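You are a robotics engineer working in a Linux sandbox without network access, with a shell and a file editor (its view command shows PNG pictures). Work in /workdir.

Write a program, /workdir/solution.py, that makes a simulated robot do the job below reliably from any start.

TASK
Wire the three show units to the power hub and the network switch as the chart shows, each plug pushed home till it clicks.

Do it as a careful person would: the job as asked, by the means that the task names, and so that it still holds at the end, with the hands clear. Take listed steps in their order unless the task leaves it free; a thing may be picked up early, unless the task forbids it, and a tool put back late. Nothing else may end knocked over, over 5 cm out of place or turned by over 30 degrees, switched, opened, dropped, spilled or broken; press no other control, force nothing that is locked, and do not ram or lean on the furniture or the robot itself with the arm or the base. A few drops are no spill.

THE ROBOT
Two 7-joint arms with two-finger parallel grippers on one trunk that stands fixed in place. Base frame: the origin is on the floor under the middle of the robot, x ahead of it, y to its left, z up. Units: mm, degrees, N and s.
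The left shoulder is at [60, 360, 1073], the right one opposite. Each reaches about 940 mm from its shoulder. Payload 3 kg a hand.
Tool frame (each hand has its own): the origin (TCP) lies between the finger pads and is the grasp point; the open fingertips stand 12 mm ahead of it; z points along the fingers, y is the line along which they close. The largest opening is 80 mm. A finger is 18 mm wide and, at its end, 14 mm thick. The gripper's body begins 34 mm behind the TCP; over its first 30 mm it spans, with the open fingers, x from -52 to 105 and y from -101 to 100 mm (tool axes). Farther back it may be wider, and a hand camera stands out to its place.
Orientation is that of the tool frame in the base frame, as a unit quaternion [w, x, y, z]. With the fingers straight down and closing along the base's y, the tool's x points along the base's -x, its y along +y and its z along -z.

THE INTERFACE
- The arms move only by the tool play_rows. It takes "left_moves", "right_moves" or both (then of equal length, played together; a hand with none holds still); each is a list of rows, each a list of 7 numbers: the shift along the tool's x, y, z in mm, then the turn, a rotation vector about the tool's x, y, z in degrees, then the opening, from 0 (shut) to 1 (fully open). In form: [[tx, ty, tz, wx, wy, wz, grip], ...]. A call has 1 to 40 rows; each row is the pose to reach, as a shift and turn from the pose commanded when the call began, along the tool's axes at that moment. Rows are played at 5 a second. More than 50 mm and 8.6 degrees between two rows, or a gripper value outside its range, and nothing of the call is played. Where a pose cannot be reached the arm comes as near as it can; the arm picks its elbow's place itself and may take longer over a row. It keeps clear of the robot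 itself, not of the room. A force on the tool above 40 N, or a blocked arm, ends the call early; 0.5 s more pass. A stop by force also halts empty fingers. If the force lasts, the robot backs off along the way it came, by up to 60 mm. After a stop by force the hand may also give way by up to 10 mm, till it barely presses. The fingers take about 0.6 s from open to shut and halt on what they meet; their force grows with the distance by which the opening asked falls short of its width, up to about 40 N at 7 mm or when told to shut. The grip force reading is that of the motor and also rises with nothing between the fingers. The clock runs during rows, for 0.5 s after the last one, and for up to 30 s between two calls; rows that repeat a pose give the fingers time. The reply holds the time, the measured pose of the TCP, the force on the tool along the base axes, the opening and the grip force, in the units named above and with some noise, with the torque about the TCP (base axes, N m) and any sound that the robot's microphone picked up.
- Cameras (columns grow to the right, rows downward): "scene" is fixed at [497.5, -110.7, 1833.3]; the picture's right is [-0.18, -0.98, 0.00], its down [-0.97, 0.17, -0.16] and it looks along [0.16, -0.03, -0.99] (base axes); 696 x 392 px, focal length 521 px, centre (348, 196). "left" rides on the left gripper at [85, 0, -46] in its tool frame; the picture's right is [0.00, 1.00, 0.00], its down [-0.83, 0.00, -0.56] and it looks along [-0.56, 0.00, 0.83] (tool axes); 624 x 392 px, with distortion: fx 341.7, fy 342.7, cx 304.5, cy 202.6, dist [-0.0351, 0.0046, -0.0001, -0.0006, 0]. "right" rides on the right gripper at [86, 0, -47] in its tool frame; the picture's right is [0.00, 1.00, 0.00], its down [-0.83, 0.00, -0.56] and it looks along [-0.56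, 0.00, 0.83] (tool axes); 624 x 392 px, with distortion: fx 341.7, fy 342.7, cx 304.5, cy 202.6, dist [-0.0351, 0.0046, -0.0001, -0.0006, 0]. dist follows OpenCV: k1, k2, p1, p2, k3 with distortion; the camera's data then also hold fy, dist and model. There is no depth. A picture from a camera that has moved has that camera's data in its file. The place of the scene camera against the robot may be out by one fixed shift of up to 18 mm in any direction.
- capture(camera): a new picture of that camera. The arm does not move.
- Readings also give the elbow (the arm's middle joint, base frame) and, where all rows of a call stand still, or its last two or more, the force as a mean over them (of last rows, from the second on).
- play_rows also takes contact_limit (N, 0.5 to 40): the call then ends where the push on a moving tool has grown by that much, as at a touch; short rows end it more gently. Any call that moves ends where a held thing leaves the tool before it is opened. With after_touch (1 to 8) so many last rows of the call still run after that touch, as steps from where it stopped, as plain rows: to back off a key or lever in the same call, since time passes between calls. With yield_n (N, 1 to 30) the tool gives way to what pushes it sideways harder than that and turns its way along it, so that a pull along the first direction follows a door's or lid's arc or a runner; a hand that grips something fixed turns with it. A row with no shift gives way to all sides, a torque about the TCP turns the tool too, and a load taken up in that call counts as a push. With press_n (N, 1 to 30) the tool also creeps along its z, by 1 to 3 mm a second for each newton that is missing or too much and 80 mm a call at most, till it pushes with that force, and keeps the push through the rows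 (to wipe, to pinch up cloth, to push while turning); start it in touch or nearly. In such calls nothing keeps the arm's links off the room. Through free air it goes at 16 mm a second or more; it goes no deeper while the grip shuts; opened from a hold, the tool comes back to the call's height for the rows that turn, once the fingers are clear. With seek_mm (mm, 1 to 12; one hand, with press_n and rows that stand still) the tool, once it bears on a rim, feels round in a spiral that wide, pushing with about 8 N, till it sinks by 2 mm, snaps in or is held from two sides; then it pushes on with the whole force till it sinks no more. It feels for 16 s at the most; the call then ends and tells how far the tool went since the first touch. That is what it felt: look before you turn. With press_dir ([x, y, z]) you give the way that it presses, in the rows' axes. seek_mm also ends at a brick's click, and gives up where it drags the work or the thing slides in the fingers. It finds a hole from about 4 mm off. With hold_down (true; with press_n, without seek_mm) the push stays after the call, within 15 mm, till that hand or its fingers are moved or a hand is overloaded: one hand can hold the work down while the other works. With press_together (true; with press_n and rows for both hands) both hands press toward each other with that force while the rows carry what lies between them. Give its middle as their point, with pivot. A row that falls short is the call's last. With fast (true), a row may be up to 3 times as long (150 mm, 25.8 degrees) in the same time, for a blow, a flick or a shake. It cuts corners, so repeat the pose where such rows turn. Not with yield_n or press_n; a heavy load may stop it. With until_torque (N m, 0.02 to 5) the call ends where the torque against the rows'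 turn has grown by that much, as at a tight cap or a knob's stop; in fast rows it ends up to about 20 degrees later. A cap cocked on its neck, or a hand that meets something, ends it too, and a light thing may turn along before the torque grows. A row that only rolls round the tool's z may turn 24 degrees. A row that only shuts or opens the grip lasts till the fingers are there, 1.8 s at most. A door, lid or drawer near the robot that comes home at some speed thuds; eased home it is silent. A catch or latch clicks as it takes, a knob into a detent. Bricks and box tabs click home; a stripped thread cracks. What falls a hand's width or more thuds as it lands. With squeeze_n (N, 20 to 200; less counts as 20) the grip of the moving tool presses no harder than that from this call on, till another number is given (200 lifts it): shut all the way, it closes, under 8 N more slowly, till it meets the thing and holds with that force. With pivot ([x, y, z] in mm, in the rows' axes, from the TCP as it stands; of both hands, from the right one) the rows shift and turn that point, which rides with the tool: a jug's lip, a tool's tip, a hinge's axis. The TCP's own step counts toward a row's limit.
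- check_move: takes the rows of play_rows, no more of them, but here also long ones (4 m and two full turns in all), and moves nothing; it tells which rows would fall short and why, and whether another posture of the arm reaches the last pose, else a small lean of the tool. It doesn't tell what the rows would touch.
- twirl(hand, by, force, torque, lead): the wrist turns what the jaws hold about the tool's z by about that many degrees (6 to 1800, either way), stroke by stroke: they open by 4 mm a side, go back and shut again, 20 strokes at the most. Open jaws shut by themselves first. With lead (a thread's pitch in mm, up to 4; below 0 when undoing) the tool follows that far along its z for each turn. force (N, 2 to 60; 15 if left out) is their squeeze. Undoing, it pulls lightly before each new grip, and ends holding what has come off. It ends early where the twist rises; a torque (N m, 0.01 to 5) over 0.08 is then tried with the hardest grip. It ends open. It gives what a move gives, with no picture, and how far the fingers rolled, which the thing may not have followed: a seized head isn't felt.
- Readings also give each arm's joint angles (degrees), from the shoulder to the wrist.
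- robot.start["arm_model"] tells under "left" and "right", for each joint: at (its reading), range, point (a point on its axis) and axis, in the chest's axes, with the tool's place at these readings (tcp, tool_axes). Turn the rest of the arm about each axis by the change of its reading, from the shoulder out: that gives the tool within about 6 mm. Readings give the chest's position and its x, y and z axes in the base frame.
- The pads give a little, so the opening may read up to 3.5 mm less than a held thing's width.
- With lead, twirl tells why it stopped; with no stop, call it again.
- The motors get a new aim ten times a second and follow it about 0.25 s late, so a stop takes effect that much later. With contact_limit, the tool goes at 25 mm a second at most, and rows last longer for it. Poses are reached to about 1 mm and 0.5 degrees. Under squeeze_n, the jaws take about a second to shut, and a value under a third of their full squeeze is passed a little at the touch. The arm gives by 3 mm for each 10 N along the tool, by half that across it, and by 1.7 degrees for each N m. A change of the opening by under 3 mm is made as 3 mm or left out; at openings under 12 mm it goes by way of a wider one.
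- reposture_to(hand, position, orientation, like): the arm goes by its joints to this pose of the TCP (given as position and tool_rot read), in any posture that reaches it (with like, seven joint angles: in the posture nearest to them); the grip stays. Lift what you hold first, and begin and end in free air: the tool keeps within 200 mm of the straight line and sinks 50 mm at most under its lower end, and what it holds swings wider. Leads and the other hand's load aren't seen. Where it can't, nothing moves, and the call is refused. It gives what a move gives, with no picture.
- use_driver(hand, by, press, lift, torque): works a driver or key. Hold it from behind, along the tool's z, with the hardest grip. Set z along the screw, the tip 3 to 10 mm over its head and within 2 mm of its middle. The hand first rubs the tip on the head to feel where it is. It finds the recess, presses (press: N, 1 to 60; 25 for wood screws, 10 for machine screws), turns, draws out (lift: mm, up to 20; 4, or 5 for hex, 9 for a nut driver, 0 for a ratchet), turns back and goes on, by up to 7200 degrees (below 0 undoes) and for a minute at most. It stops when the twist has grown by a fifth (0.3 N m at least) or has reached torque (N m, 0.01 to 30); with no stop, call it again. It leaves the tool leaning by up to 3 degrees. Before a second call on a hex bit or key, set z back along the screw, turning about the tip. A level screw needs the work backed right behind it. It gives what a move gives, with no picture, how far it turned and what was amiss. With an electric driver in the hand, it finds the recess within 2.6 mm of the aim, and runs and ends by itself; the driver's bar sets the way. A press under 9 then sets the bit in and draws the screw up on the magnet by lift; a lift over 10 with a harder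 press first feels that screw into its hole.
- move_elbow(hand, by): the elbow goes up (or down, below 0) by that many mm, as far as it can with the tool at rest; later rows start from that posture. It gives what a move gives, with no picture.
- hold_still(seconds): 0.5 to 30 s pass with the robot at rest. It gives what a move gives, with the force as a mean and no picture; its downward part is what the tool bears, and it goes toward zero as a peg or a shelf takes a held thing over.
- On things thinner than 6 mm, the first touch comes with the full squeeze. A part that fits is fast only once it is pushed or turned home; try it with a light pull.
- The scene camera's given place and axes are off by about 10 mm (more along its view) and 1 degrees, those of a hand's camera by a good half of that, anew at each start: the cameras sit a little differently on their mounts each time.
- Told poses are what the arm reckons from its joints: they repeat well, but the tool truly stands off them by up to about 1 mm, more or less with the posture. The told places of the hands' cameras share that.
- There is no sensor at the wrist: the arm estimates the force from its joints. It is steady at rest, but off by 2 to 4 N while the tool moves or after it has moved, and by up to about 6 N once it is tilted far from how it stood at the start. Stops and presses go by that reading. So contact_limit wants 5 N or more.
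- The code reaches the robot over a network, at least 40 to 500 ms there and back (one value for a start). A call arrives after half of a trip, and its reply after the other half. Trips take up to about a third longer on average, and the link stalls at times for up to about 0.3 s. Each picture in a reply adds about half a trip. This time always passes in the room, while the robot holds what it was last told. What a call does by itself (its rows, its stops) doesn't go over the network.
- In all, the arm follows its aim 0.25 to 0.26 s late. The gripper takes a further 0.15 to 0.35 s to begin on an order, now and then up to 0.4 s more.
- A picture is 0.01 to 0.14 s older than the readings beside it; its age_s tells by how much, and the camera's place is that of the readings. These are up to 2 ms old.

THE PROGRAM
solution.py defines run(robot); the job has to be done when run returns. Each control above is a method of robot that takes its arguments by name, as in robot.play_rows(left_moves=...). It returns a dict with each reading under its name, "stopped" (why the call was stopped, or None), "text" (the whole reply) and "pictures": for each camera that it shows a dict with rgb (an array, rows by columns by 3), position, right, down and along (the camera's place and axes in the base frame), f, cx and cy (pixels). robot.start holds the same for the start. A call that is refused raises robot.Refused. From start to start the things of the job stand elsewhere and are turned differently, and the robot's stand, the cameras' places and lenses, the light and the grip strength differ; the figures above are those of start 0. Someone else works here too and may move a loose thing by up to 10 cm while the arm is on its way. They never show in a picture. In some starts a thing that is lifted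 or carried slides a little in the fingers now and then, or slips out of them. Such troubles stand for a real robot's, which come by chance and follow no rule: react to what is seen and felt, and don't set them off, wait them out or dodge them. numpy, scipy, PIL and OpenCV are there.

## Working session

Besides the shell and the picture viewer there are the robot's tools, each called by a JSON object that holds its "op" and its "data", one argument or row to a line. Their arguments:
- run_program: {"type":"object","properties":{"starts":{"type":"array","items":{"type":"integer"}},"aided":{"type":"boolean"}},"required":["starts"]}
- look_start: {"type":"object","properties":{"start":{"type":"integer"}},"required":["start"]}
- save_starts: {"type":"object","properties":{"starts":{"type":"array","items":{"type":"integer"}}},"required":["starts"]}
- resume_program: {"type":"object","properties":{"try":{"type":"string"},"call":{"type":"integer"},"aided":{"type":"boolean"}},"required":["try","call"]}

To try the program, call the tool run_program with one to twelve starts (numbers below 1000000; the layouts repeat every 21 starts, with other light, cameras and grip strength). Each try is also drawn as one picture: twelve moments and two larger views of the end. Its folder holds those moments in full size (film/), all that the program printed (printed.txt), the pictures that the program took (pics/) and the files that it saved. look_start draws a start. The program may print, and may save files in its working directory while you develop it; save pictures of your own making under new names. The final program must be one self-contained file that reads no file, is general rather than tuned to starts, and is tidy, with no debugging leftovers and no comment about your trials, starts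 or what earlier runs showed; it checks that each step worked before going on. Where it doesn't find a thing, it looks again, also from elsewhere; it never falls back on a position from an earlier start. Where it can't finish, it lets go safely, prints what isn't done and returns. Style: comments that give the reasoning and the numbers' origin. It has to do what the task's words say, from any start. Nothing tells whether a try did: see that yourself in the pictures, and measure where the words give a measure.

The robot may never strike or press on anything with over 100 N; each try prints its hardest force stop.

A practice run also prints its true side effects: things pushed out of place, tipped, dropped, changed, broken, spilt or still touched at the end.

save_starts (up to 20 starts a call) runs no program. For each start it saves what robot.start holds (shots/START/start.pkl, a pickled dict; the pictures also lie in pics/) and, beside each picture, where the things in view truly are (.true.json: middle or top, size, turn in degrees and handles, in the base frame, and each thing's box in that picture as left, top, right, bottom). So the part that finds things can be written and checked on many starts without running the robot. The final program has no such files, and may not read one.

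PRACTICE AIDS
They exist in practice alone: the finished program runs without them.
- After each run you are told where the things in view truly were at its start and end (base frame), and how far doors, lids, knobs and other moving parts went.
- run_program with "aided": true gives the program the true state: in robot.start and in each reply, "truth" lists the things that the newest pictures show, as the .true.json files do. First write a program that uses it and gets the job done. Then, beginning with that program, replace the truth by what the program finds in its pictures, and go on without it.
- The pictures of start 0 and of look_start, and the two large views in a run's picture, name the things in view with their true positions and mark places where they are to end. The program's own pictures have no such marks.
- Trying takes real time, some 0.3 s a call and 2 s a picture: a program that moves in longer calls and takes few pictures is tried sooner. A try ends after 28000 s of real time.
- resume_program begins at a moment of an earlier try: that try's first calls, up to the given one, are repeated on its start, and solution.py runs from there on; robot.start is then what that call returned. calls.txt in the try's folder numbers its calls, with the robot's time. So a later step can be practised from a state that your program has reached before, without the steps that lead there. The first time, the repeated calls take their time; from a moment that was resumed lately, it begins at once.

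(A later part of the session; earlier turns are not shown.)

```bash
cd /workdir && ls -la . src dev && cat build.sh && wc -l src/*.py && cat src/p1_base.py
```

```text
.:
total 104
drwxr-xr-x 10 agent agent  4096 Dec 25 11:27 .
drwxr-xr-x 22 root  root   4096 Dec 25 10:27 ..
drwxr-xr-x  2 agent agent  4096 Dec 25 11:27 __pycache__
-rwxr-xr-x  1 agent agent   106 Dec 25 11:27 build.sh
drwxr-xr-x  2 agent agent  4096 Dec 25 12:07 dev
drwxr-xr-x  2 agent agent  4096 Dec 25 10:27 pics
drwxr-xr-x 22 agent agent  4096 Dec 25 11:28 runs
drwxr-xr-x 28 agent agent  4096 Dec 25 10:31 shots
-rw-r--r--  1 agent agent 57223 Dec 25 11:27 solution.py
drwxr-xr-x  2 agent agent  4096 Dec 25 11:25 src
drwxr-xr-x  3 agent agent  4096 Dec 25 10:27 start0
-rw-r--r--  1 agent agent   647 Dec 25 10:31 tools_mont.py
drwxr-xr-x  2 agent agent  4096 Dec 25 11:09 v

dev:
total 84
drwxr-xr-x  2 agent agent 4096 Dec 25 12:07 .
drwxr-xr-x 10 agent agent 4096 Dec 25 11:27 ..
-rw-r--r--  1 agent agent 3619 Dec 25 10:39 ba0.py
-rw-r--r--  1 agent agent 2809 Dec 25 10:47 base.py
-rw-r--r--  1 agent agent  626 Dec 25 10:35 cam.py
-rw-r--r--  1 agent agent 1528 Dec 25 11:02 collect.py
-rw-r--r--  1 agent agent 1158 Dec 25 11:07 data.py
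-rw-r--r--  1 agent agent 3410 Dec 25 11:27 debug.py
-rw-r--r--  1 agent agent  619 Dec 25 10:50 exp_common.py
-rw-r--r--  1 agent agent 1383 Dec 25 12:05 ins.py
-rw-r--r--  1 agent agent  764 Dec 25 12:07 pic.py
-rw-r--r--  1 agent agent  504 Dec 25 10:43 show.py
-rw-r--r--  1 agent agent 1595 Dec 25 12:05 steps.py
-rw-r--r--  1 agent agent  288 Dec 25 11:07 t1.py
-rw-r--r--  1 agent agent 2088 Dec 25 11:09 t2.py
-rw-r--r--  1 agent agent  873 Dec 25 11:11 t3.py
-rw-r--r--  1 agent agent  855 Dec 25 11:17 t4.py
-rw-r--r--  1 agent agent 2114 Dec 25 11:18 t5.py
-rw-r--r--  1 agent agent  901 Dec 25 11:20 t6.py
-rw-r--r--  1 agent agent  955 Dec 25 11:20 t7.py
-rw-r--r--  1 agent agent 1004 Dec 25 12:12 t8.py

src:
total 72
drwxr-xr-x  2 agent agent  4096 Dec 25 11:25 .
drwxr-xr-x 10 agent agent  4096 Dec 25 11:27 ..
-rw-r--r--  1 agent agent 10063 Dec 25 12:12 p1_base.py
-rw-r--r--  1 agent agent  8054 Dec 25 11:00 p2_row.py
-rw-r--r--  1 agent agent 16029 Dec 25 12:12 p3_see.py
-rw-r--r--  1 agent agent  7213 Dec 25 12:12 p4_plan.py
-rw-r--r--  1 agent agent 19051 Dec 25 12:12 p5_job.py
#!/bin/sh
cd /workdir && cat src/p*.py dev/debug.py $1 > solution.py && python3 -m py_compile solution.py
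  209 src/p1_base.py
  150 src/p2_row.py
  300 src/p3_see.py
  133 src/p4_plan.py
  338 src/p5_job.py
 1130 total
"""Wire three show units to a power hub and a network switch, as the chart shows.

The program finds the row of sockets and calibrates both hand cameras on it. Then, plug by plug,
it surveys the table, measures the chosen plug from three close views, picks it up and pushes it
home till the click is heard. A plug that lies badly is first turned over or laid on a clear spot.
At the end every socket is looked at once more. Units: mm, degrees, N.
"""
from dataclasses import dataclass
from itertools import product

import cv2
import numpy as np
from scipy.optimize import least_squares, minimize
from scipy.spatial.transform import Rotation

# ------------------------------------------------------------------------------------ the job
# The five boxes are screwed down in one row. All sizes in this block were measured in calibrated
# close-up pictures or by touch. Per socket: its offset to the left of the row's middle, and the
# lead that the wiring chart gives it.
SOCKETS = {
    'hub 5 V': (330, 'black'), 'hub 12 V': (290, 'red'), 'hub 19 V': (250, 'white'),
    'server power': (164, 'red'), 'server network': (116, 'yellow'),
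    'node power': (24, 'white'), 'node network': (-24, 'green'),
    'miner power': (-116, 'black'), 'miner network': (-164, 'blue'),
    'switch 1': (-250, 'yellow'), 'switch 2': (-290, 'green'), 'switch 3': (-330, 'blue'),
}
POWER, NETWORK = ('red', 'white', 'black'), ('yellow', 'green', 'blue')
LEADS = POWER + NETWORK
SOCKET_HEIGHT = 34.0
# Solids of the row: offset to the left, half width, from and to behind the faces, height.
BOXES = [(290, 65, 0, 72, 67), (140, 52, 0, 72, 67), (0, 52, 0, 82, 67), (-140, 52, 0, 72, 67),
         (-290, 65, 0, 62, 67), (-140, 24, 20, 68, 80)]                # the last is the miner's fan
TAB_HALF_WIDTH, TAB_LENGTH, TAB_HEIGHT = 11, 22, 5                     # screw tab before each box

# ---------------------------------------------------------------------------------- the robot
HANDS = ('left', 'right')
SIDE = {'left': 1, 'right': -1}
OTHER = {'left': 'right', 'right': 'left'}
FULL_OPENING = 80.0
FINGERS_DOWN = np.diag([-1.0, 1.0, -1.0])
UP = np.array([0.0, 0.0, 1.0])


def rot(axis, angle):
    i, j = {'x': (1, 2), 'y': (2, 0), 'z': (0, 1)}[axis]
    matrix, cos, sin = np.eye(3), np.cos(np.radians(angle)), np.sin(np.radians(angle))
    matrix[i, i], matrix[i, j], matrix[j, i], matrix[j, j] = cos, -sin, sin, cos
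    return matrix


def turn(vector):
    return Rotation.from_rotvec(vector, degrees=True).as_matrix()


def turn_vector(matrix):
    return Rotation.from_matrix(matrix).as_rotvec(degrees=True)


def attitude(heading, tilt=0.0, roll=0.0):
    """Axes (ahead, left, up) of a thing that points along heading, its nose raised by tilt."""
    return rot('z', heading) @ rot('y', -tilt) @ rot('x', roll)


def tool_axes(heading=0.0, pitch=0.0, roll=0.0):
    """Fingers down, the camera looking along heading; pitch swings the fingertips forward."""
    return attitude(heading, 0.0, roll) @ rot('y', -pitch) @ FINGERS_DOWN


def wrap(angle):
    return (angle + 180.0) % 360.0 - 180.0


def grid(*axes):
    return np.stack(np.meshgrid(*axes, indexing='ij'), -1).reshape(-1, len(axes)).astype(float)


class GiveUp(Exception):
    """The job cannot be carried on."""


class View:
    """A hand camera's picture. fix holds the shift and turn that correct the camera's told pose."""

    def __init__(self, shot, fix):
        self.shot, self.rgb = shot, shot['rgb']
        told = Rotation.from_matrix(np.array([shot['right'], shot['down'], shot['along']]).T).as_matrix()
        self.origin = shot['position'] + told @ fix[:3]
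        self.axes = told @ turn(fix[3:])

    def project(self, points):
        """Pixels (column, row) of base-frame points; far outside the picture if behind the lens."""
        local = (points - self.origin) @ self.axes
        depth = np.maximum(local[..., 2], 1e-3)
        x, y = local[..., 0] / depth, local[..., 1] / depth
        k1, k2, p1, p2 = self.shot.get('dist', np.zeros(5))[:4]
        r2 = np.minimum(x * x + y * y, 3.0)            # the lens model only holds inside the picture
        gain = 1 + r2 * (k1 + r2 * k2)
        column = self.shot['cx'] + self.shot['f'] * (x * gain + 2 * p1 * x * y + p2 * (r2 + 2 * x * x))
        row = self.shot['cy'] + self.shot.get('fy', self.shot['f']) * (y * gain + p1 * (r2 + 2 * y * y) + 2 * p2 * x * y)
        return np.where(local[..., 2:] > 5, np.clip(np.stack([column, row], -1), -1e4, 1e4), -1e4)

    def shows(self, points):
        pixels = self.project(points)
        return np.all((pixels >= 0) & (pixels <= np.array(self.rgb.shape[1::-1]) - 1), axis=-1)

    def sample(self, image, points):
        """The image's values at a 2-D array of points; zero outside the picture."""
        return cv2.remap(image, self.project(points).astype(np.float32), None, cv2.INTER_LINEAR)


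class Arms:
    """Moves to absolute poses, on top of the robot's relative rows. Each call starts afresh from
    the measured pose, so errors do not add up; a long move ends within a few mm, a short one within 1."""

    def __init__(self, robot):
        self.robot, self.reading = robot, robot.start
        self.opening = {hand: min(self.gap(hand), FULL_OPENING) for hand in HANDS}
        self.camera_fix = {hand: np.zeros(6) for hand in HANDS}

    def pose(self, hand):
        w, x, y, z = self.reading[hand + '_tool_rot']
        return np.array(self.reading[hand + '_position'], float), Rotation.from_quat([x, y, z, w]).as_matrix()

    def gap(self, hand):
        return self.reading[hand + '_finger_gap']

    def look(self, hand):
        view = View(self.robot.capture(camera=hand)['pictures'][hand], self.camera_fix[hand])
        view.hand, view.tool, view.gap = hand, self.pose(hand), self.gap(hand)
        return view

    @staticmethod
    def split(hand, axes):
        """Heading and lean of a tool. The heading is unwrapped to the range of that arm's last
        joint (some 120 degrees outward, 210 inward), so that no path winds it past its stop."""
        x, y, z, w = Rotation.from_matrix(axes @ FINGERS_DOWN).as_quat()
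        heading = wrap(np.degrees(2 * np.arctan2(z, w)) + 35 * SIDE[hand]) - 35 * SIDE[hand]
        return heading, turn_vector(rot('z', -heading) @ axes @ FINGERS_DOWN)

    @staticmethod
    def reach_left(hand, position, axes):
        """Millimetres by which the arm could still stretch at this pose. From the arm model: the
        wrist lies 207 mm behind the TCP and 88 mm off the tool's axis, at most 719 from the shoulder."""
        arm = position - 207 * axes[:, 2] - [60, 360 * SIDE[hand], 1073]
        along = arm @ axes[:, 2]
        return 719 - np.hypot(along, np.sqrt(arm @ arm - along ** 2) - 88)

    def path(self, hand, poses, step, angle_step=7.0):
        """Poses at most step mm and angle_step degrees apart, from the present one through poses."""
        path, (start, start_axes) = [], self.pose(hand)
        for end, end_axes in poses:
            (h0, lean0), (h1, lean1) = self.split(hand, start_axes), self.split(hand, end_axes)
            angle = np.hypot(h1 - h0, np.linalg.norm(lean1 - lean0))
            count = int(np.ceil(max(np.linalg.norm(end - start) / step, angle / angle_step, 1e-3)))
            for t in np.arange(1, count + 1) / count:
                axes = rot('z', h0 + t * (h1 - h0)) @ turn(lean0 + t * (lean1 - lean0)) @ FINGERS_DOWN
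                path.append((start + t * (end - start), axes))
            start, start_axes = end, end_axes
        return path

    def rows(self, hand, path):
        """Rows for a path. A turn past half a circle keeps its sense, so that rows stay close."""
        origin, frame = self.pose(hand)
        rows, last = [], np.zeros(3)
        for position, axes in path:
            vector = turn_vector(frame.T @ axes)
            if np.linalg.norm(vector - last) > 180:
                vector *= 1 - 360 / np.linalg.norm(vector)
            rows.append([*(frame.T @ (position - origin)), *vector, self.opening[hand] / FULL_OPENING])
            last = vector
        return np.array(rows).tolist()

    def play(self, paths, **options):
        """Play the paths of one or both hands together. True if nothing stopped them."""
        length = max(map(len, paths.values()))
        paths = {hand: path + path[-1:] * (length - len(path)) for hand, path in paths.items()}
        per_call = 24 if length > 40 or not options else 40     # 24 rows turn by under half a circle
        for first in range(0, length, per_call):
            moves = {hand + '_moves': self.rows(hand, path[first:first + per_call]) for hand, path in paths.items()}
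            self.reading = self.robot.play_rows(**moves, **options)
            if self.reading['stopped']:
                return False
        return True

    def go(self, hand, *poses, step=40.0, opening=None, **options):
        """Move through poses, and rest for one row so that the arm settles. True if it arrived."""
        if opening is not None:
            self.opening[hand] = opening
        path = self.path(hand, poses, step)
        done = self.play({hand: path + path[-1:]}, **options)
        return done and np.linalg.norm(self.pose(hand)[0] - poses[-1][0]) < 8

    def go_both(self, poses):
        paths = {hand: self.path(hand, [pose], 45.0) for hand, pose in poses.items()}
        return self.play({hand: path + path[-1:] for hand, path in paths.items()})

    def grip(self, hand, opening, deeper=0.0):
        """Set the fingers' opening, after going deeper along them."""
        rows = [[0, 0, deeper, 0, 0, 0, gap / FULL_OPENING] for gap in (self.opening[hand], opening, opening)]
        self.opening[hand] = opening
        self.reading = self.robot.play_rows(**{hand + '_moves': rows})

    def can_reach(self, hand, *poses):
        rows = self.rows(hand, self.path(hand, poses, 150.0, 30.0))
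        try:
            return 'fall short' not in self.robot.check_move(**{hand + '_moves': rows})['text']
        except self.robot.Refused:
            return False
```

```bash
cd /workdir && cat src/p2_row.py src/p3_see.py
```

```text
# ------------------------------------------------------------- finding the sockets, calibration
class Row:
    """The row of boxes as one arm finds it (the arms' told poses differ by a millimetre or two).
    Its axes: into the sockets, to the left along the row, up. Its origin: on the table, below the
    middle of the line of sockets."""

    def __init__(self, middle, heading=0.0, shifts=None):
        self.heading, self.axes = heading, rot('z', heading)
        self.origin = np.asarray(middle, float) - SOCKET_HEIGHT * UP
        self.table = self.origin[2]
        shifts = np.zeros((len(SOCKETS), 3)) if shifts is None else shifts
        self.sockets = {name: self.world([0, offset, SOCKET_HEIGHT]) + shift
                        for (name, (offset, _)), shift in zip(SOCKETS.items(), shifts)}

    def world(self, local):
        return self.origin + np.asarray(local, float) @ self.axes.T

    def local(self, points):
        return (points - self.origin) @ self.axes


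def socket_template(name, pitch):
    """How a socket looks from ahead, at pitch mm a pixel: a dark hole in a grey bezel."""
    steps = np.arange(-round(11.5 / pitch), round(11.5 / pitch) + 1) * pitch
    y, z = np.meshgrid(steps, -steps)

    def inside(distance):
        return np.clip(0.5 - distance / max(0.8, 2 * pitch), 0, 1)

    if SOCKETS[name][1] in POWER:
        bezel, hole = inside(np.hypot(y, z) - 8.6), inside(np.hypot(y, z) - 3.0)
    else:
        bezel = inside(np.maximum(abs(y) - 10.0, abs(z) - 8.5))
        hole = np.maximum(inside(np.maximum(abs(y) - 6.3, abs(z) - 4.3)),
                          inside(np.maximum(abs(y) - 2.3, abs(z - 6.3) - 0.8)))   # the clip's notch
    face = 1.8 if name.startswith('server') else 0.3           # only the server is lighter than it
    return (face * (1 - bezel) + bezel * (1 - hole) + 0.25 * hole).astype(np.float32)


def front_picture(view, points):
    """Brightness at points. Blue is left out: in it, the switch is as bright as its bezels."""
    return view.sample(view.rgb, points)[..., :2].mean(-1).astype(np.float32)


def find_row(view):
    """Search upright planes ahead of the camera for the pattern of the twelve sockets.
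    Returns the sum of their matches and the middle of the pattern."""
    best = (0.0, None)
    for ahead in np.arange(150.0, 480.0, 6.0):
        ys, zs = np.arange(800.0, -801.0, -1.0), view.origin[2] - np.arange(120.0, 460.0)
        points = np.stack(np.broadcast_arrays(view.origin[0] + ahead, ys[None], zs[:, None]), -1)
        picture = front_picture(view, points)
        picture[::2, ::2] += 6                                  # keeps blank areas from matching
        matches, total = {}, 0.0
        for name, (offset, lead) in SOCKETS.items():
            kind = (lead in POWER, name.startswith('server'))
            if kind not in matches:
                match = cv2.matchTemplate(picture, socket_template(name, 1.0), cv2.TM_CCOEFF_NORMED)
                matches[kind] = cv2.dilate(np.maximum(match - 0.4, 0) / 0.6, np.ones((3, 5)))
            total = total + matches[kind][:, 330 - offset:matches[kind].shape[1] - 330 - offset]
        _, score, _, (column, row) = cv2.minMaxLoc(total)
        if score > best[0]:
            best = (score, points[row + 12, column + 342])       # + half a template, + half the row
    return best


def find_socket(view, row, name, radius):
    """The pixel of a socket that lies within radius of where it is expected, or None."""
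    pitch, centre = 0.25, row.sockets[name]
    sight = centre - view.origin
    steps = np.arange(-round((11.5 + radius) / pitch), round((11.5 + radius) / pitch) + 1) * pitch
    corners = centre + grid([0], [-12, 12], [-12, 12]) @ row.axes.T
    if sight @ row.axes[:, 0] < 0.5 * np.linalg.norm(sight) or not view.shows(corners).all():
        return None
    picture = front_picture(view, centre - steps[None, :, None] * row.axes[:, 1] - steps[:, None, None] * UP)
    match = cv2.matchTemplate(picture, socket_template(name, pitch), cv2.TM_CCOEFF_NORMED)
    _, score, _, (column, line) = cv2.minMaxLoc(match)
    if score < 0.75 or not (0 < column < len(match) - 1 and 0 < line < len(match) - 1):
        return None
    middle = (len(match) - 1) / 2
    return view.project(centre - (column - middle) * pitch * row.axes[:, 1] - (line - middle) * pitch * UP)


def adjust(views, row, fix, radius):
    """Fit the camera's mount error and the row's pose to the sockets seen in all views.
    Returns the row, the camera's fix and how many sightings agree with them within 0.6 mm."""
    seen = []
    for view in views:
        current = View(view.shot, fix)
        found = {name: find_socket(current, row, name, radius) for name in SOCKETS}
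        found = {name: pixel for name, pixel in found.items() if pixel is not None}
        if found:
            seen.append((view.shot, list(found), np.array(list(found.values()))))

    def unpack(x):
        return Row(x[6:9], x[9], np.repeat(x[10:].reshape(5, 3), [3, 2, 2, 2, 3], axis=0))

    def misses(x):
        trial, result = unpack(x), [np.zeros((0, 2))]
        for shot, names, pixels in seen:
            view, points = View(shot, x[:6]), np.array([trial.sockets[name] for name in names])
            result.append((view.project(points) - pixels) * ((points - view.origin) @ view.axes[:, 2:]) / shot['f'])
        return np.concatenate(result)

    def residuals(x):
        # Sightings are good to about 0.3 mm. The mount is told to about 6 mm and 0.6 degrees,
        # and a single box may stand a little off the row.
        return np.concatenate([misses(x).ravel() / 0.3, x[:3] / 8, x[3:6] / 0.8, (x[6:9] - start[6:9]) / 30,
                               x[9:10] / 5, x[10:] / 0.5])

    start = np.concatenate([fix, row.origin + SOCKET_HEIGHT * UP, [row.heading], np.zeros(15)])
    x = least_squares(residuals, start, loss='soft_l1', x_scale='jac').x
    return unpack(x), x[:6], int(np.sum(np.linalg.norm(misses(x), axis=1) < 0.6))


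def locate_row(arms):
    """The middle of the sockets as each hand first sees it, from the start's height. The two
    findings must agree; if they do not, the hands look again from other places."""
    height = np.mean([arms.pose(hand)[0][2] for hand in HANDS])
    for x, y, drop in ((570, 190, 50), (600, 260, 80), (520, 150, 60), (480, 300, 30)):
        arms.go_both({hand: (np.array([x, y * SIDE[hand], max(height - drop, 980.0)]), tool_axes(0, 12))
                      for hand in HANDS})
        found = {hand: find_row(arms.look(hand)) for hand in HANDS}
        scores, middles = zip(*found.values())
        if min(scores) > 2.0 and np.linalg.norm(middles[0] - middles[1]) < 45:
            return dict(zip(HANDS, middles))
    raise GiveUp('the row of boxes was not found')


def calibrate(arms, hand, middle):
    """Look at the sockets with the hand turned about all three axes, which tells the camera's place
    on the hand. Poses: before the faces, outward, above the table; heading, pitch, roll."""
    far = [(140, 230, 170, 0, 15, 0), (120, 300, 140, -30, 15, 0), (120, 150, 140, 35, 10, 0)]
    near = [(70, 120, 105, -15, 20, 0), (85, 150, 105, 0, 22, -20), (85, 230, 105, 0, 22, 20),
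            (55, 230, 95, 0, 0, 0), (50, 290, 85, 0, 15, 0)]
    spare = [(100, 200, 120, 20, 15, 10), (100, 260, 120, -20, 5, -10), (60, 170, 90, 0, 15, 0),
             (130, 100, 130, 0, 20, 0)]
    side, row, views = SIDE[hand], Row(middle), []
    for batch, radii in ((far, (14, 5)), (near, (7, 3)), (spare, (7, 3))):
        for before, outward, above, heading, pitch, roll in batch:
            arms.go(hand, (row.world([-before, side * outward, above]),
                           tool_axes(row.heading + side * heading, pitch, side * roll)))
            views.append(arms.look(hand))
        for radius in radii:
            row, arms.camera_fix[hand], agreeing = adjust(views, row, arms.camera_fix[hand], radius)
        if batch is not far and agreeing >= 24:
            return row
    raise GiveUp(f'the {hand} camera could not be calibrated')


# ------------------------------------------------------------------------------ seeing the leads
# Tints as log(red / green), log(blue / green), less those of the table in the same picture, so
# that a camera's colour cast drops out. White, black and metal share the tint of grey.
TINTS = {'red': (0.96, 0.15), 'yellow': (0.0, -1.15), 'green': (-0.93, -0.35), 'blue': (-0.62, 0.9),
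         'grey': (-0.17, 0.23)}
OWN, PALE, METAL = range(3)


def block(xs, half_width, zs):
    return grid(xs, [-half_width, half_width], zs)


def barrel(xs, radii):
    angles = np.arange(12) * np.pi / 6
    return np.array([[x, r * np.cos(a), r * np.sin(a)] for x, r in zip(xs, radii) for a in angles])


# A plug's convex parts about its middle (x toward the tip, z toward the clip), and their looks.
POWER_PARTS = [(barrel([-22, -12], [2.5, 3.5]), OWN), (barrel([-12, 13], [5.1, 5.1]), OWN),
               (barrel([13, 21.5], [2.75, 2.75]), METAL)]
NETWORK_PARTS = [(barrel([-23.5, -12.5], [3.0, 4.25]), OWN), (block([-12.5, 10.5], 7, [-5.75, 5.75]), OWN),
                 (block([10.5, 23.5], 5.85, [-4, 4]), PALE), (block([-2.5, 10.5], 2.5, [5.75, 7.05]), PALE)]


@dataclass
class Plug:
    lead: str
    centre: np.ndarray
    heading: float
    tilt: float = 0.0
    roll: float = 0.0
    match: float = 0.0

    @property
    def axes(self):
        return attitude(self.heading, self.tilt, self.roll)

    @property
    def quarters(self):
        """Quarter turns about its axis away from clip up."""
        return round(self.roll / 90)

    @property
    def parts(self):
        return POWER_PARTS if self.lead in POWER else NETWORK_PARTS

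    @property
    def tip(self):
        return self.parts[2][0][:, 0].max()


def solids(margin=0.0):
    """Low and high corners of the boxes and their screw tabs, in the row's axes."""
    boxes = [([start, y - half, -50], [end, y + half, top]) for y, half, start, end, top in BOXES]
    tabs = [([-TAB_LENGTH, y - TAB_HALF_WIDTH, -50], [0, y + TAB_HALF_WIDTH, TAB_HEIGHT]) for y, *_ in BOXES[:5]]
    return np.array(boxes + tabs, float) + np.array([-margin, margin])[:, None]


def fill(canvas, pixels, value):
    hull = cv2.convexHull(np.round(pixels * 16).astype(np.int32))
    cv2.fillConvexPoly(canvas, hull, value, cv2.LINE_AA, 4)


def ramp(values, low, high):
    return np.clip((values - low) / (high - low), 0, 1)


class Sight:
    """What each pixel of a view shows: ink[colour] from 0 to 1, bare (the table top), and hidden
    (boxes, fingers and all beyond the table, where a colour proves little)."""

    def __init__(self, view, row, table):
        self.view = view
        self.hidden = self.mask(row, table)
        image = np.log(cv2.GaussianBlur(view.rgb.astype(np.float32), (0, 0), 0.8) + 6)
        tint, light = image[..., ::2] - image[..., 1:2], image.mean(-1)
        tint -= np.median(tint[~self.hidden], axis=0) if not self.hidden.all() else 0
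        # The arm's shadow tints and dims the table unevenly, so it is also levelled locally.
        self.bare = ramp(np.linalg.norm(cv2.GaussianBlur(tint, (0, 0), 1.2), axis=-1), 0.16, 0.08)
        weight = (self.bare * ~self.hidden + 1e-4).astype(np.float32)
        total = cv2.GaussianBlur(weight, (0, 0), 14)
        light -= cv2.GaussianBlur(light * weight, (0, 0), 14) / total
        tint -= cv2.GaussianBlur(tint * (weight[..., None] - 1e-4), (0, 0), 14) / total[..., None]

        def likeness(colour, low, high, tolerance):
            pure = np.array(TINTS[colour], np.float32)
            share = tint @ pure / (pure @ pure)
            off = np.linalg.norm(tint - np.clip(share, 0, 1.4)[..., None] * pure, axis=-1)
            return ramp(share, low, high) * ramp(off, 1.5 * tolerance, tolerance)

        self.ink = {colour: likeness(colour, 0.35, 0.65, 0.3) for colour in TINTS if colour != 'grey'}
        self.ink['blue'] *= ~self.switch
        # In a blurred edge the lighter side sets the tint, hence the lower bar for black. The
        # blurred edge of a blue lead is grey, too, and is left out.
        plain = (1 - cv2.dilate(self.ink['blue'], np.ones((5, 5)))) * ~self.hidden
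        self.ink['white'] = likeness('grey', 0.4, 0.8, 0.13) * ramp(light, -0.2, 0.05) * ~self.hidden
        self.ink['black'] = likeness('grey', 0.15, 0.5, 0.13) * ramp(light, -0.1, -0.35) * plain
        self.metal = likeness('grey', 0.3, 0.7, 0.13) * ~self.hidden

    def evidence(self, lead):
        """Per pixel, from -1 to 1, how well it suits each of a plug's three looks. Another lead
        counts neither way, since it may lie across the plug."""
        own = self.ink[lead]
        pale = np.maximum(self.ink['white'], 0.5 * self.metal)
        other = np.max([ink for colour, ink in self.ink.items() if colour not in (lead, 'white')], axis=0)
        other = np.maximum(other, self.hidden * 0.8) * (1 - own)
        return np.stack([2 * own + np.maximum(other, 0.6 * pale * (1 - own)),
                         2 * pale + other * (1 - pale), 2 * self.metal + other * (1 - self.metal)], -1) - 1

    def mask(self, row, table):
        view = self.view

        def silhouette(corners, origin, axes):
            points = origin + grid(*np.linspace(*corners, 9).T) @ axes.T
            pixels = view.project(points[(points - view.origin) @ view.axes[:, 2] > 8])
            canvas = np.zeros(view.rgb.shape[:2], np.uint8)
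            if len(pixels):
                fill(canvas, pixels, 255)
            return canvas > 127

        boxes = [silhouette(np.maximum(corners, [-99, -999, 0]), row.origin, row.axes) for corners in solids(1.5)]
        fingers = [silhouette([[-12, side * (view.gap / 2 - 2), -35], [12, side * (view.gap / 2 + 24), 14]], *view.tool)
                   for side in (1, -1)]
        self.switch = boxes[4]
        return np.any(boxes + fingers, axis=0) | ~silhouette(table, row.origin, row.axes)


class PlugFit:
    """Compares a drawing of a plug with the sights of one place."""

    def __init__(self, sights, lead, place):
        self.lead, self.sights = lead, [sight for sight in sights if sight.view.shows(place)]
        self.evidence = [sight.evidence(lead).astype(np.float32) for sight in self.sights]
        # Square millimetres per pixel, so that near and far views count alike.
        self.areas = [((place - s.view.origin) @ s.view.axes[:, 2] / s.view.shot['f']) ** 2 for s in self.sights]

    def score(self, plug, swell=0.0):
        """The evidence within the plug's outline, and the size of that outline. Blur and shade
        make a plug look thicker or thinner; swell (mm) takes that up, or the pose would."""
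        axes, parts = plug.axes, plug.parts
        corners = np.concatenate([part for part, _ in parts])
        corners = corners * (1 + swell / np.maximum(np.hypot(corners[:, 1:2], corners[:, 2:]), 2) * [0.15, 1, 1])
        corners = plug.centre + corners @ axes.T
        ends = np.cumsum([0] + [len(part) for part, _ in parts])
        total, size = 0.0, 1e-9
        for sight, evidence, area in zip(self.sights, self.evidence, self.areas):
            pixels = sight.view.project(corners)
            low = np.maximum(pixels.min(0) - 1, 0).astype(int)
            high = np.minimum(pixels.max(0) + 3, evidence.shape[1::-1]).astype(int)
            if np.any(high <= low):
                continue
            eye = (sight.view.origin - plug.centre) @ axes
            order = sorted(range(3), key=lambda i: -abs(parts[i][0][:, 0].mean() - eye[0]))     # far to near
            if len(parts) > 3:
                order = order + [3] if eye[2] > 5.75 else [3] + order
            canvas = np.zeros((high[1] - low[1], high[0] - low[0], 3), np.uint8)
            for i in order:
                fill(canvas, pixels[ends[i]:ends[i + 1]] - low, [255 * (parts[i][1] == look) for look in range(3)])
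            total += area * np.vdot(canvas, evidence[low[1]:high[1], low[0]:high[0]]) / 255
            size += area * sum(cv2.sumElems(canvas)) / 255
        return total, size

    def refine(self, plug, steps, evaluations):
        """Climb from plug; steps are the first trials along x, y, z, heading, tilt, roll (0: fixed)."""
        start, free = np.array([*plug.centre, plug.heading, plug.tilt, plug.roll, -0.4]), np.flatnonzero(steps)

        def pose(x):
            values = start.copy()
            values[free] += x * np.array(steps)[free]
            return Plug(self.lead, values[:3], *values[3:6]), np.clip(values[6], -1.2, 0.6)

        simplex = np.vstack([np.zeros(len(free)), np.eye(len(free))])
        best, swell = pose(minimize(lambda x: -self.score(*pose(x))[0], simplex[0], method='Nelder-Mead',
                                    options=dict(initial_simplex=simplex, maxfev=evaluations, xatol=0.03, fatol=0.3)).x)
        total, size = self.score(best, swell)
        best.heading, best.roll, best.match = wrap(best.heading), wrap(best.roll), total / size
        return total, best


def measure_plug(sights, guess):
    """The full pose of the plug near guess. A plug on top of others stands higher than guessed,
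    so the start is the best point of a coarse search through space."""
    fit = PlugFit(sights, guess.lead, guess.centre)
    if len(fit.sights) < 2:
        return None
    places = guess.centre + grid(np.arange(-24, 25, 3), np.arange(-24, 25, 3), np.arange(-3, 31, 3))
    probes = grid([-9, -4, 1, 6], [-3.5, 3.5], [0]) @ attitude(guess.heading).T
    votes = sum(sight.view.sample(np.ascontiguousarray(evidence[..., OWN]), places[:, None] + probes).mean(1)
                for sight, evidence in zip(fit.sights, fit.evidence))
    start = places[np.argmax(votes - 0.004 * np.linalg.norm(places - guess.centre, axis=1))]
    network = guess.lead in NETWORK
    trials = [fit.refine(Plug(guess.lead, start, guess.heading, guess.tilt, roll), [2, 2, 2, 8, 8, 15 * network], 120)
              for roll in ((0, 90, 180, -90) if network else (0,))]
    plug = max(trials, key=lambda trial: trial[0])[1]
    for _ in range(2):
        _, plug = fit.refine(plug, [1, 1, 1, 3, 3, 6 * network, 0.3], 250)
    return plug


def plan_view(row, sights, layer, height):
    """layer(sight) seen from above, on a level plane at 2 mm a cell; NaN where no sight shows it.
    Returns one map for each sight, and the cells in the row's axes."""
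    xs, ys = np.arange(-340, 101, 2), np.arange(-640, 641, 2)
    cells = grid(xs, ys, [height]).reshape(len(xs), len(ys), 3)
    points = row.world(cells)
    return np.array([np.where(s.view.shows(points), s.view.sample(layer(s).astype(np.float32), points), np.nan)
                     for s in sights]), cells


def measure_table(views, row):
    """Low and high corner of the table top in the row's axes: where its colour ends."""
    before_row = np.array([[-180, -380, 0], [0, 380, 0]], float)
    maps, cells = plan_view(row, [Sight(view, row, before_row) for view in views], lambda s: s.bare, 0)
    bare, x, y = np.nan_to_num(maps).max(0), cells[:, 0, 0], cells[0, :, 1]
    beyond_x = x[(np.median(bare[:, abs(y) < 380], axis=1) < 0.3) & (x < -180)]
    beyond_y = y[(np.median(bare[(x > -180) & (x < -30)], axis=0) < 0.3) & (abs(y) > 380)]
    return np.array([[beyond_x.max(initial=x[0]) + 5, beyond_y[beyond_y < 0].max(initial=y[0]) + 5, 0],
                     [150, beyond_y[beyond_y > 0].min(initial=y[-1]) - 5, 0]])


def spot_plugs(sights, row, lead, seated):
    """Plugs of a lead that lie on the table, best first. A plug is the thickest part of its lead;
    each thick spot is tried against the plug's outline. seated: places of plugs to pass over."""
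    found = []
    maps, cells = plan_view(row, sights, lambda s: s.ink[lead], 6)
    for sight, ink in zip(sights, maps):
        thickness = cv2.GaussianBlur(np.nan_to_num(ink), (0, 0), 2.0)
        for _ in range(4):
            _, peak, _, (column, line) = cv2.minMaxLoc(thickness)
            if peak < 0.35:
                break
            cv2.circle(thickness, (column, line), 14, 0, -1)
            place = row.world(cells[line, column])
            if any(np.linalg.norm(np.diff(sight.view.project(np.array([place, other])), axis=0)) < 22 for other in seated):
                continue
            fit = PlugFit([sight], lead, place)
            if not fit.sights:
                continue
            heading = max(range(0, 360, 15), key=lambda h: fit.score(Plug(lead, place, h), -0.4)[0])
            trials = [fit.refine(Plug(lead, place, heading + half), [3, 3, 0, 8], 45)[1] for half in (0, 180)]
            for plug in trials:                                    # the cord leaves at the back only
                fan = np.array([grid([30, 36, 42], [0], [0]) @ attitude(plug.heading + a).T for a in range(-20, 21, 4)])
                ahead, behind = (sight.view.sample(sight.ink[lead], plug.centre + k * fan).max(0).mean() for k in (1, -1))
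                plug.match += 0.4 * (behind - ahead - 1)
            plug = max(trials, key=lambda plug: plug.match)
            if sight.view.shows(plug.centre + grid([-32, 26], [0], [0]) @ plug.axes.T).all():
                found.append(plug)
    plugs = []
    for plug in sorted(found, key=lambda plug: -plug.match):
        twin = any(np.linalg.norm(plug.centre - other.centre) < 30 + 40 * (abs(wrap(plug.heading - other.heading)) < 45)
                   for other in plugs)
        if plug.match > 0 and not twin:
            plugs.append(plug)
    return plugs


def agreement(sights, colour, points):
    """How far all sights that show a point find a colour there; 0 where fewer than two show it."""
    inks, shown = [], 0
    for sight in sights:
        clear = sight.view.sample((~sight.hidden).astype(np.float32), points)
        inks.append(np.maximum(sight.view.sample(sight.ink[colour], points), 1 - clear))
        shown = shown + clear
    return np.min(inks, axis=0) * (shown > 1.5)


def trace_cord(sights, plug, table):
    """The cord behind a plug, as pieces 6 mm apart: distance from the plug's middle, and the piece as
    a plug-like pose. Each piece takes the direction that best suits the next 18 mm."""
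    evidence = [np.ascontiguousarray(sight.evidence(plug.lead)[..., OWN], np.float32) for sight in sights]
    bends = grid(np.arange(-20, 21, 2.5), np.arange(-15, 16, 5))
    point, heading, tilt, pieces = plug.centre - 22 * plug.axes[:, 0], plug.heading, plug.tilt, []
    for distance in range(28, 130, 6):
        ways = np.array([attitude(heading + aside, tilt + up)[:, 0] for aside, up in bends])
        probes = point - ways[:, None] * np.arange(3, 19, 3)[:, None]
        probes[..., 2] = np.maximum(probes[..., 2], table + 1.5)
        votes = sum(sight.view.sample(each, probes).mean(1) for sight, each in zip(sights, evidence))
        best = np.argmax(votes - 0.01 * abs(bends).sum(1) - 0.01 * abs(tilt + bends[:, 1]))
        if votes[best] < 0.3:
            break
        point, heading, tilt = probes[best, 1], heading + bends[best, 0], tilt + bends[best, 1]
        pieces.append((distance, Plug(plug.lead, point, heading, 0.0, plug.roll)))
    return pieces


def other_cords(sights, plug, behind):
    """Points along the middle of other leads' cords round a plug, to behind mm behind it. A point of
    space holds a cord where all sights agree; the middle of each upright run of them is taken."""
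    heights = np.arange(-10.0, 33.0, 1.5)
    floor = grid(np.arange(-behind, 37, 2), np.arange(-behind / 2 - 10, behind / 2 + 11, 1.5), [0]) @ attitude(plug.heading).T
    points = plug.centre + floor[:, None] + heights[:, None] * UP
    along, aside, _ = np.moveaxis((points - plug.centre) @ plug.axes, -1, 0)
    own_pale = (along > -16) & (along < plug.tip + 6) & (abs(aside) < (5 if plug.lead in POWER else 9))
    cords = []
    for colour in set(LEADS) - {plug.lead}:
        filled = agreement(sights, colour, points) * ~(own_pale & (colour in ('white', 'black')))
        weight = filled.sum(1)
        cords.append((plug.centre + floor + np.outer(filled @ heights / np.maximum(weight, 1e-6), UP))[weight > 1.5])
    return np.concatenate(cords)
```

```bash
cd /workdir && cat src/p4_plan.py
```

```text
# ----------------------------------------------------------------------------- planning a grasp
FINGERTIP = 12.0                # ahead of the TCP
CARRY_HEIGHT = 85.0             # of the TCP: hand, camera and plug then pass over the boxes
CORD = 4.4                      # thickness of a cord (3.8 for power, 4.7 for network)


def hand_outline(gap):
    """Points of a hand that can meet the table or a box, in tool axes: the tapering fingers, the
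    rail they run on, the body above it, a block at its front and the camera at its back."""
    fingers = [grid([-9, 9], [-out, -gap / 2, gap / 2, out], [z])
               for z, out in zip(np.linspace(FINGERTIP, -34, 6), np.linspace(14, 26, 6) + gap / 2)]
    return np.concatenate(fingers + [grid([-24, 24], np.linspace(-101, 101, 81), [-34.5]),
                                     grid([-33, 33], np.linspace(-101, 101, 21), [-42]),
                                     grid([-52], [-25, 0, 25], [-45]), grid([70, 88, 105], [-17, 17], [-34])])


def free_run(row, position, axes, outline, boxes=solids(1.5)):
    """How far a hand can go on along its fingers: till it meets the table or a screw tab, and till it
    meets a box. Below 0, it is too deep already."""
    points, way = row.local(position + outline @ axes.T), axes[:, 2] @ row.axes + 1e-9
    crossings = (boxes[:, :, None] - points) / way
    enter, leave = crossings.min(1).max(-1), crossings.max(1).min(-1)
    runs = np.where(enter < leave, enter, np.inf).min(1)
    return min(runs[len(BOXES):].min(), np.min(points[:, 2] / -way[2])), runs[:len(BOXES)].min()


def strain(hand, position, axes, spare=2.0):
    """A cost for poses near the arm's full stretch or its last joint's stop; infinite beyond them.
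    A swing of the elbow takes that joint's place for some 35 degrees."""
    azimuth = np.degrees(np.arctan2(position[1] - 360 * SIDE[hand], position[0] - 60))
    outward = SIDE[hand] * (Arms.split(hand, axes)[0] - azimuth)
    reach, excess = Arms.reach_left(hand, position, axes) - spare, max(outward - 115, -200 - outward, 0)
    return np.inf if reach < 0 or excess > 35 else max(20 - reach, 0) / 8 + excess / 8


@dataclass
class Hold:
    """How a plug sits in a hand: its middle and its axes, in tool axes."""
    centre: np.ndarray
    axes: np.ndarray

    def tool_for(self, centre, axes):
        tool = axes @ self.axes.T
        return centre - tool @ self.centre, tool


def hold_of(plug, position, axes):
    """The hold after a tool at this pose has shut. The pads centre the plug and turn its nearest
    faces flat to them; its place and slope along the pads stay as they were."""
    ahead = axes.T @ plug.axes[:, 0]
    upright = FINGERS_DOWN @ rot('y', np.degrees(np.arctan2(ahead[2], -ahead[0])))
    return Hold(axes.T @ (plug.centre - position) * [1, 0, 1], upright @ rot('x', 90 * plug.quarters))


def at_socket(row, socket, hold, tip_before, above=0.0, lean=np.eye(3)):
    """The tool's pose when the held plug's tip is tip_before mm before its socket."""
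    axes, tip = row.axes @ lean, row.sockets[socket] - tip_before * row.axes[:, 0] + above * UP
    return hold.tool_for(tip - Plug(SOCKETS[socket][1], None, 0).tip * axes[:, 0], axes)


@dataclass
class Grasp:
    hand: str
    plug: Plug                  # as it will lie to the hand; taken by its cord, it comes out straight
    position: np.ndarray
    axes: np.ndarray
    width: float                # of what is gripped
    opening: float
    depth: float                # by which the fingertips pass its axis
    direct: bool                # good enough to push the plug home with
    cost: float

    def back(self, distance):
        return self.position - distance * self.axes[:, 2], self.axes


def plan_grasps(row, hand, plug, socket, along, cords=np.zeros((0, 3)), plugs=np.zeros((0, 3))):
    """Ways for a hand to take a plug, along mm ahead of its middle. The hand may lean about the plug
    to clear the boxes, and its fingers may stand on other cords, but not on other plugs; both cost
    depth. A round plug holds while the pads reach about to its axis, a square one with less."""
    if along < -25:
        width, height, firm, least = CORD, CORD, np.inf, 1.0
    elif plug.lead in POWER:
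        width, height, firm, least = 10.2, 10.2, 0.5, -1.8
    else:
        width, height, firm, least = *((11.5, 14.0) if plug.quarters % 2 else (14.0, 11.5)), -1.2, -3.5
    outline, point, grasps = hand_outline(width), plug.centre + along * plug.axes[:, 0], []
    pressed = cords * [1, 1, 0] + (row.table + CORD) * UP
    for pitch, side in product((10, 16, 22, 4, 0, -8, -16), (1, -1)):
        for roll in side * np.array([0, 4, 8, 11, 14, 16, 18, 20, 22, 25])[side < 0:]:
            slant = np.radians(abs(roll - plug.roll + 90 * plug.quarters)) if width > 11 else 0.0
            axes = attitude(plug.heading, plug.tilt, roll) @ rot('y', -pitch) @ FINGERS_DOWN
            level = point - FINGERTIP * axes[:, 2]                  # the fingertips at the plug's axis
            opening = max(width * np.cos(slant) + height * np.sin(slant) + 7, 13.0)
            depth, box_run = free_run(row, level, axes, outline)
            depth = unhindered = min(depth, 7.0)
            for tops in (pressed, plugs):
                x, y, z = ((tops - level) @ axes).T
                depth = min(depth, z[(abs(x) < 10.5) & (abs(y) < opening / 2 + 15.5)].min(initial=99) - FINGERTIP)
            x, y, _ = ((cords - level) @ axes).T                    # a raised cord would be caught, too
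            caught = np.sum((abs(x) < 10) & (abs(y) < opening / 2) & (cords[:, 2] > max(row.table + 6.5, point[2]))) > 3
            if depth < least or box_run < depth or slant > 0.5 or caught:
                continue
            position = level + depth * axes[:, 2]
            cost = (strain(hand, position, axes) + 0.5 * max(3.5 - depth, 0) + 0.04 * abs(pitch - 10)
                    + 0.04 * abs(roll) + 0.04 * abs(along + 3))
            home = np.inf
            if depth >= firm and -8 < along < -2 and pitch > 0 and not plug.quarters:
                home = strain(hand, *at_socket(row, socket, hold_of(plug, position, axes), -10), spare=8)
            if cost < np.inf:
                grasps.append(Grasp(hand, plug, position, axes, width, opening, depth, home < np.inf, cost + min(home, 10)))
            if depth == unhindered:                                 # leaning further gains nothing
                break
    return grasps


def lead_sockets(lead):
    """A lead's two sockets, the left one first."""
    return [name for name, (_, colour) in SOCKETS.items() if colour == lead]


def lead_length(lead):
    """From plug to plug; as measured, 145 mm more than lies between its sockets and 355 at least."""
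    left, right = (SOCKETS[name][0] for name in lead_sockets(lead))
    return max(left - right + 145.0, 355.0)


def final_loop(lead):
    """Where a lead will lie when both its plugs are in, in the row's axes: an arch 135 mm deep."""
    left, right = (SOCKETS[name][0] for name in lead_sockets(lead))
    angles = np.linspace(0, np.pi, 80)
    return np.stack([-30 - 105 * np.sin(angles) ** 0.7, (left + right) / 2 + (left - right) / 2 * np.cos(angles)], -1)
```

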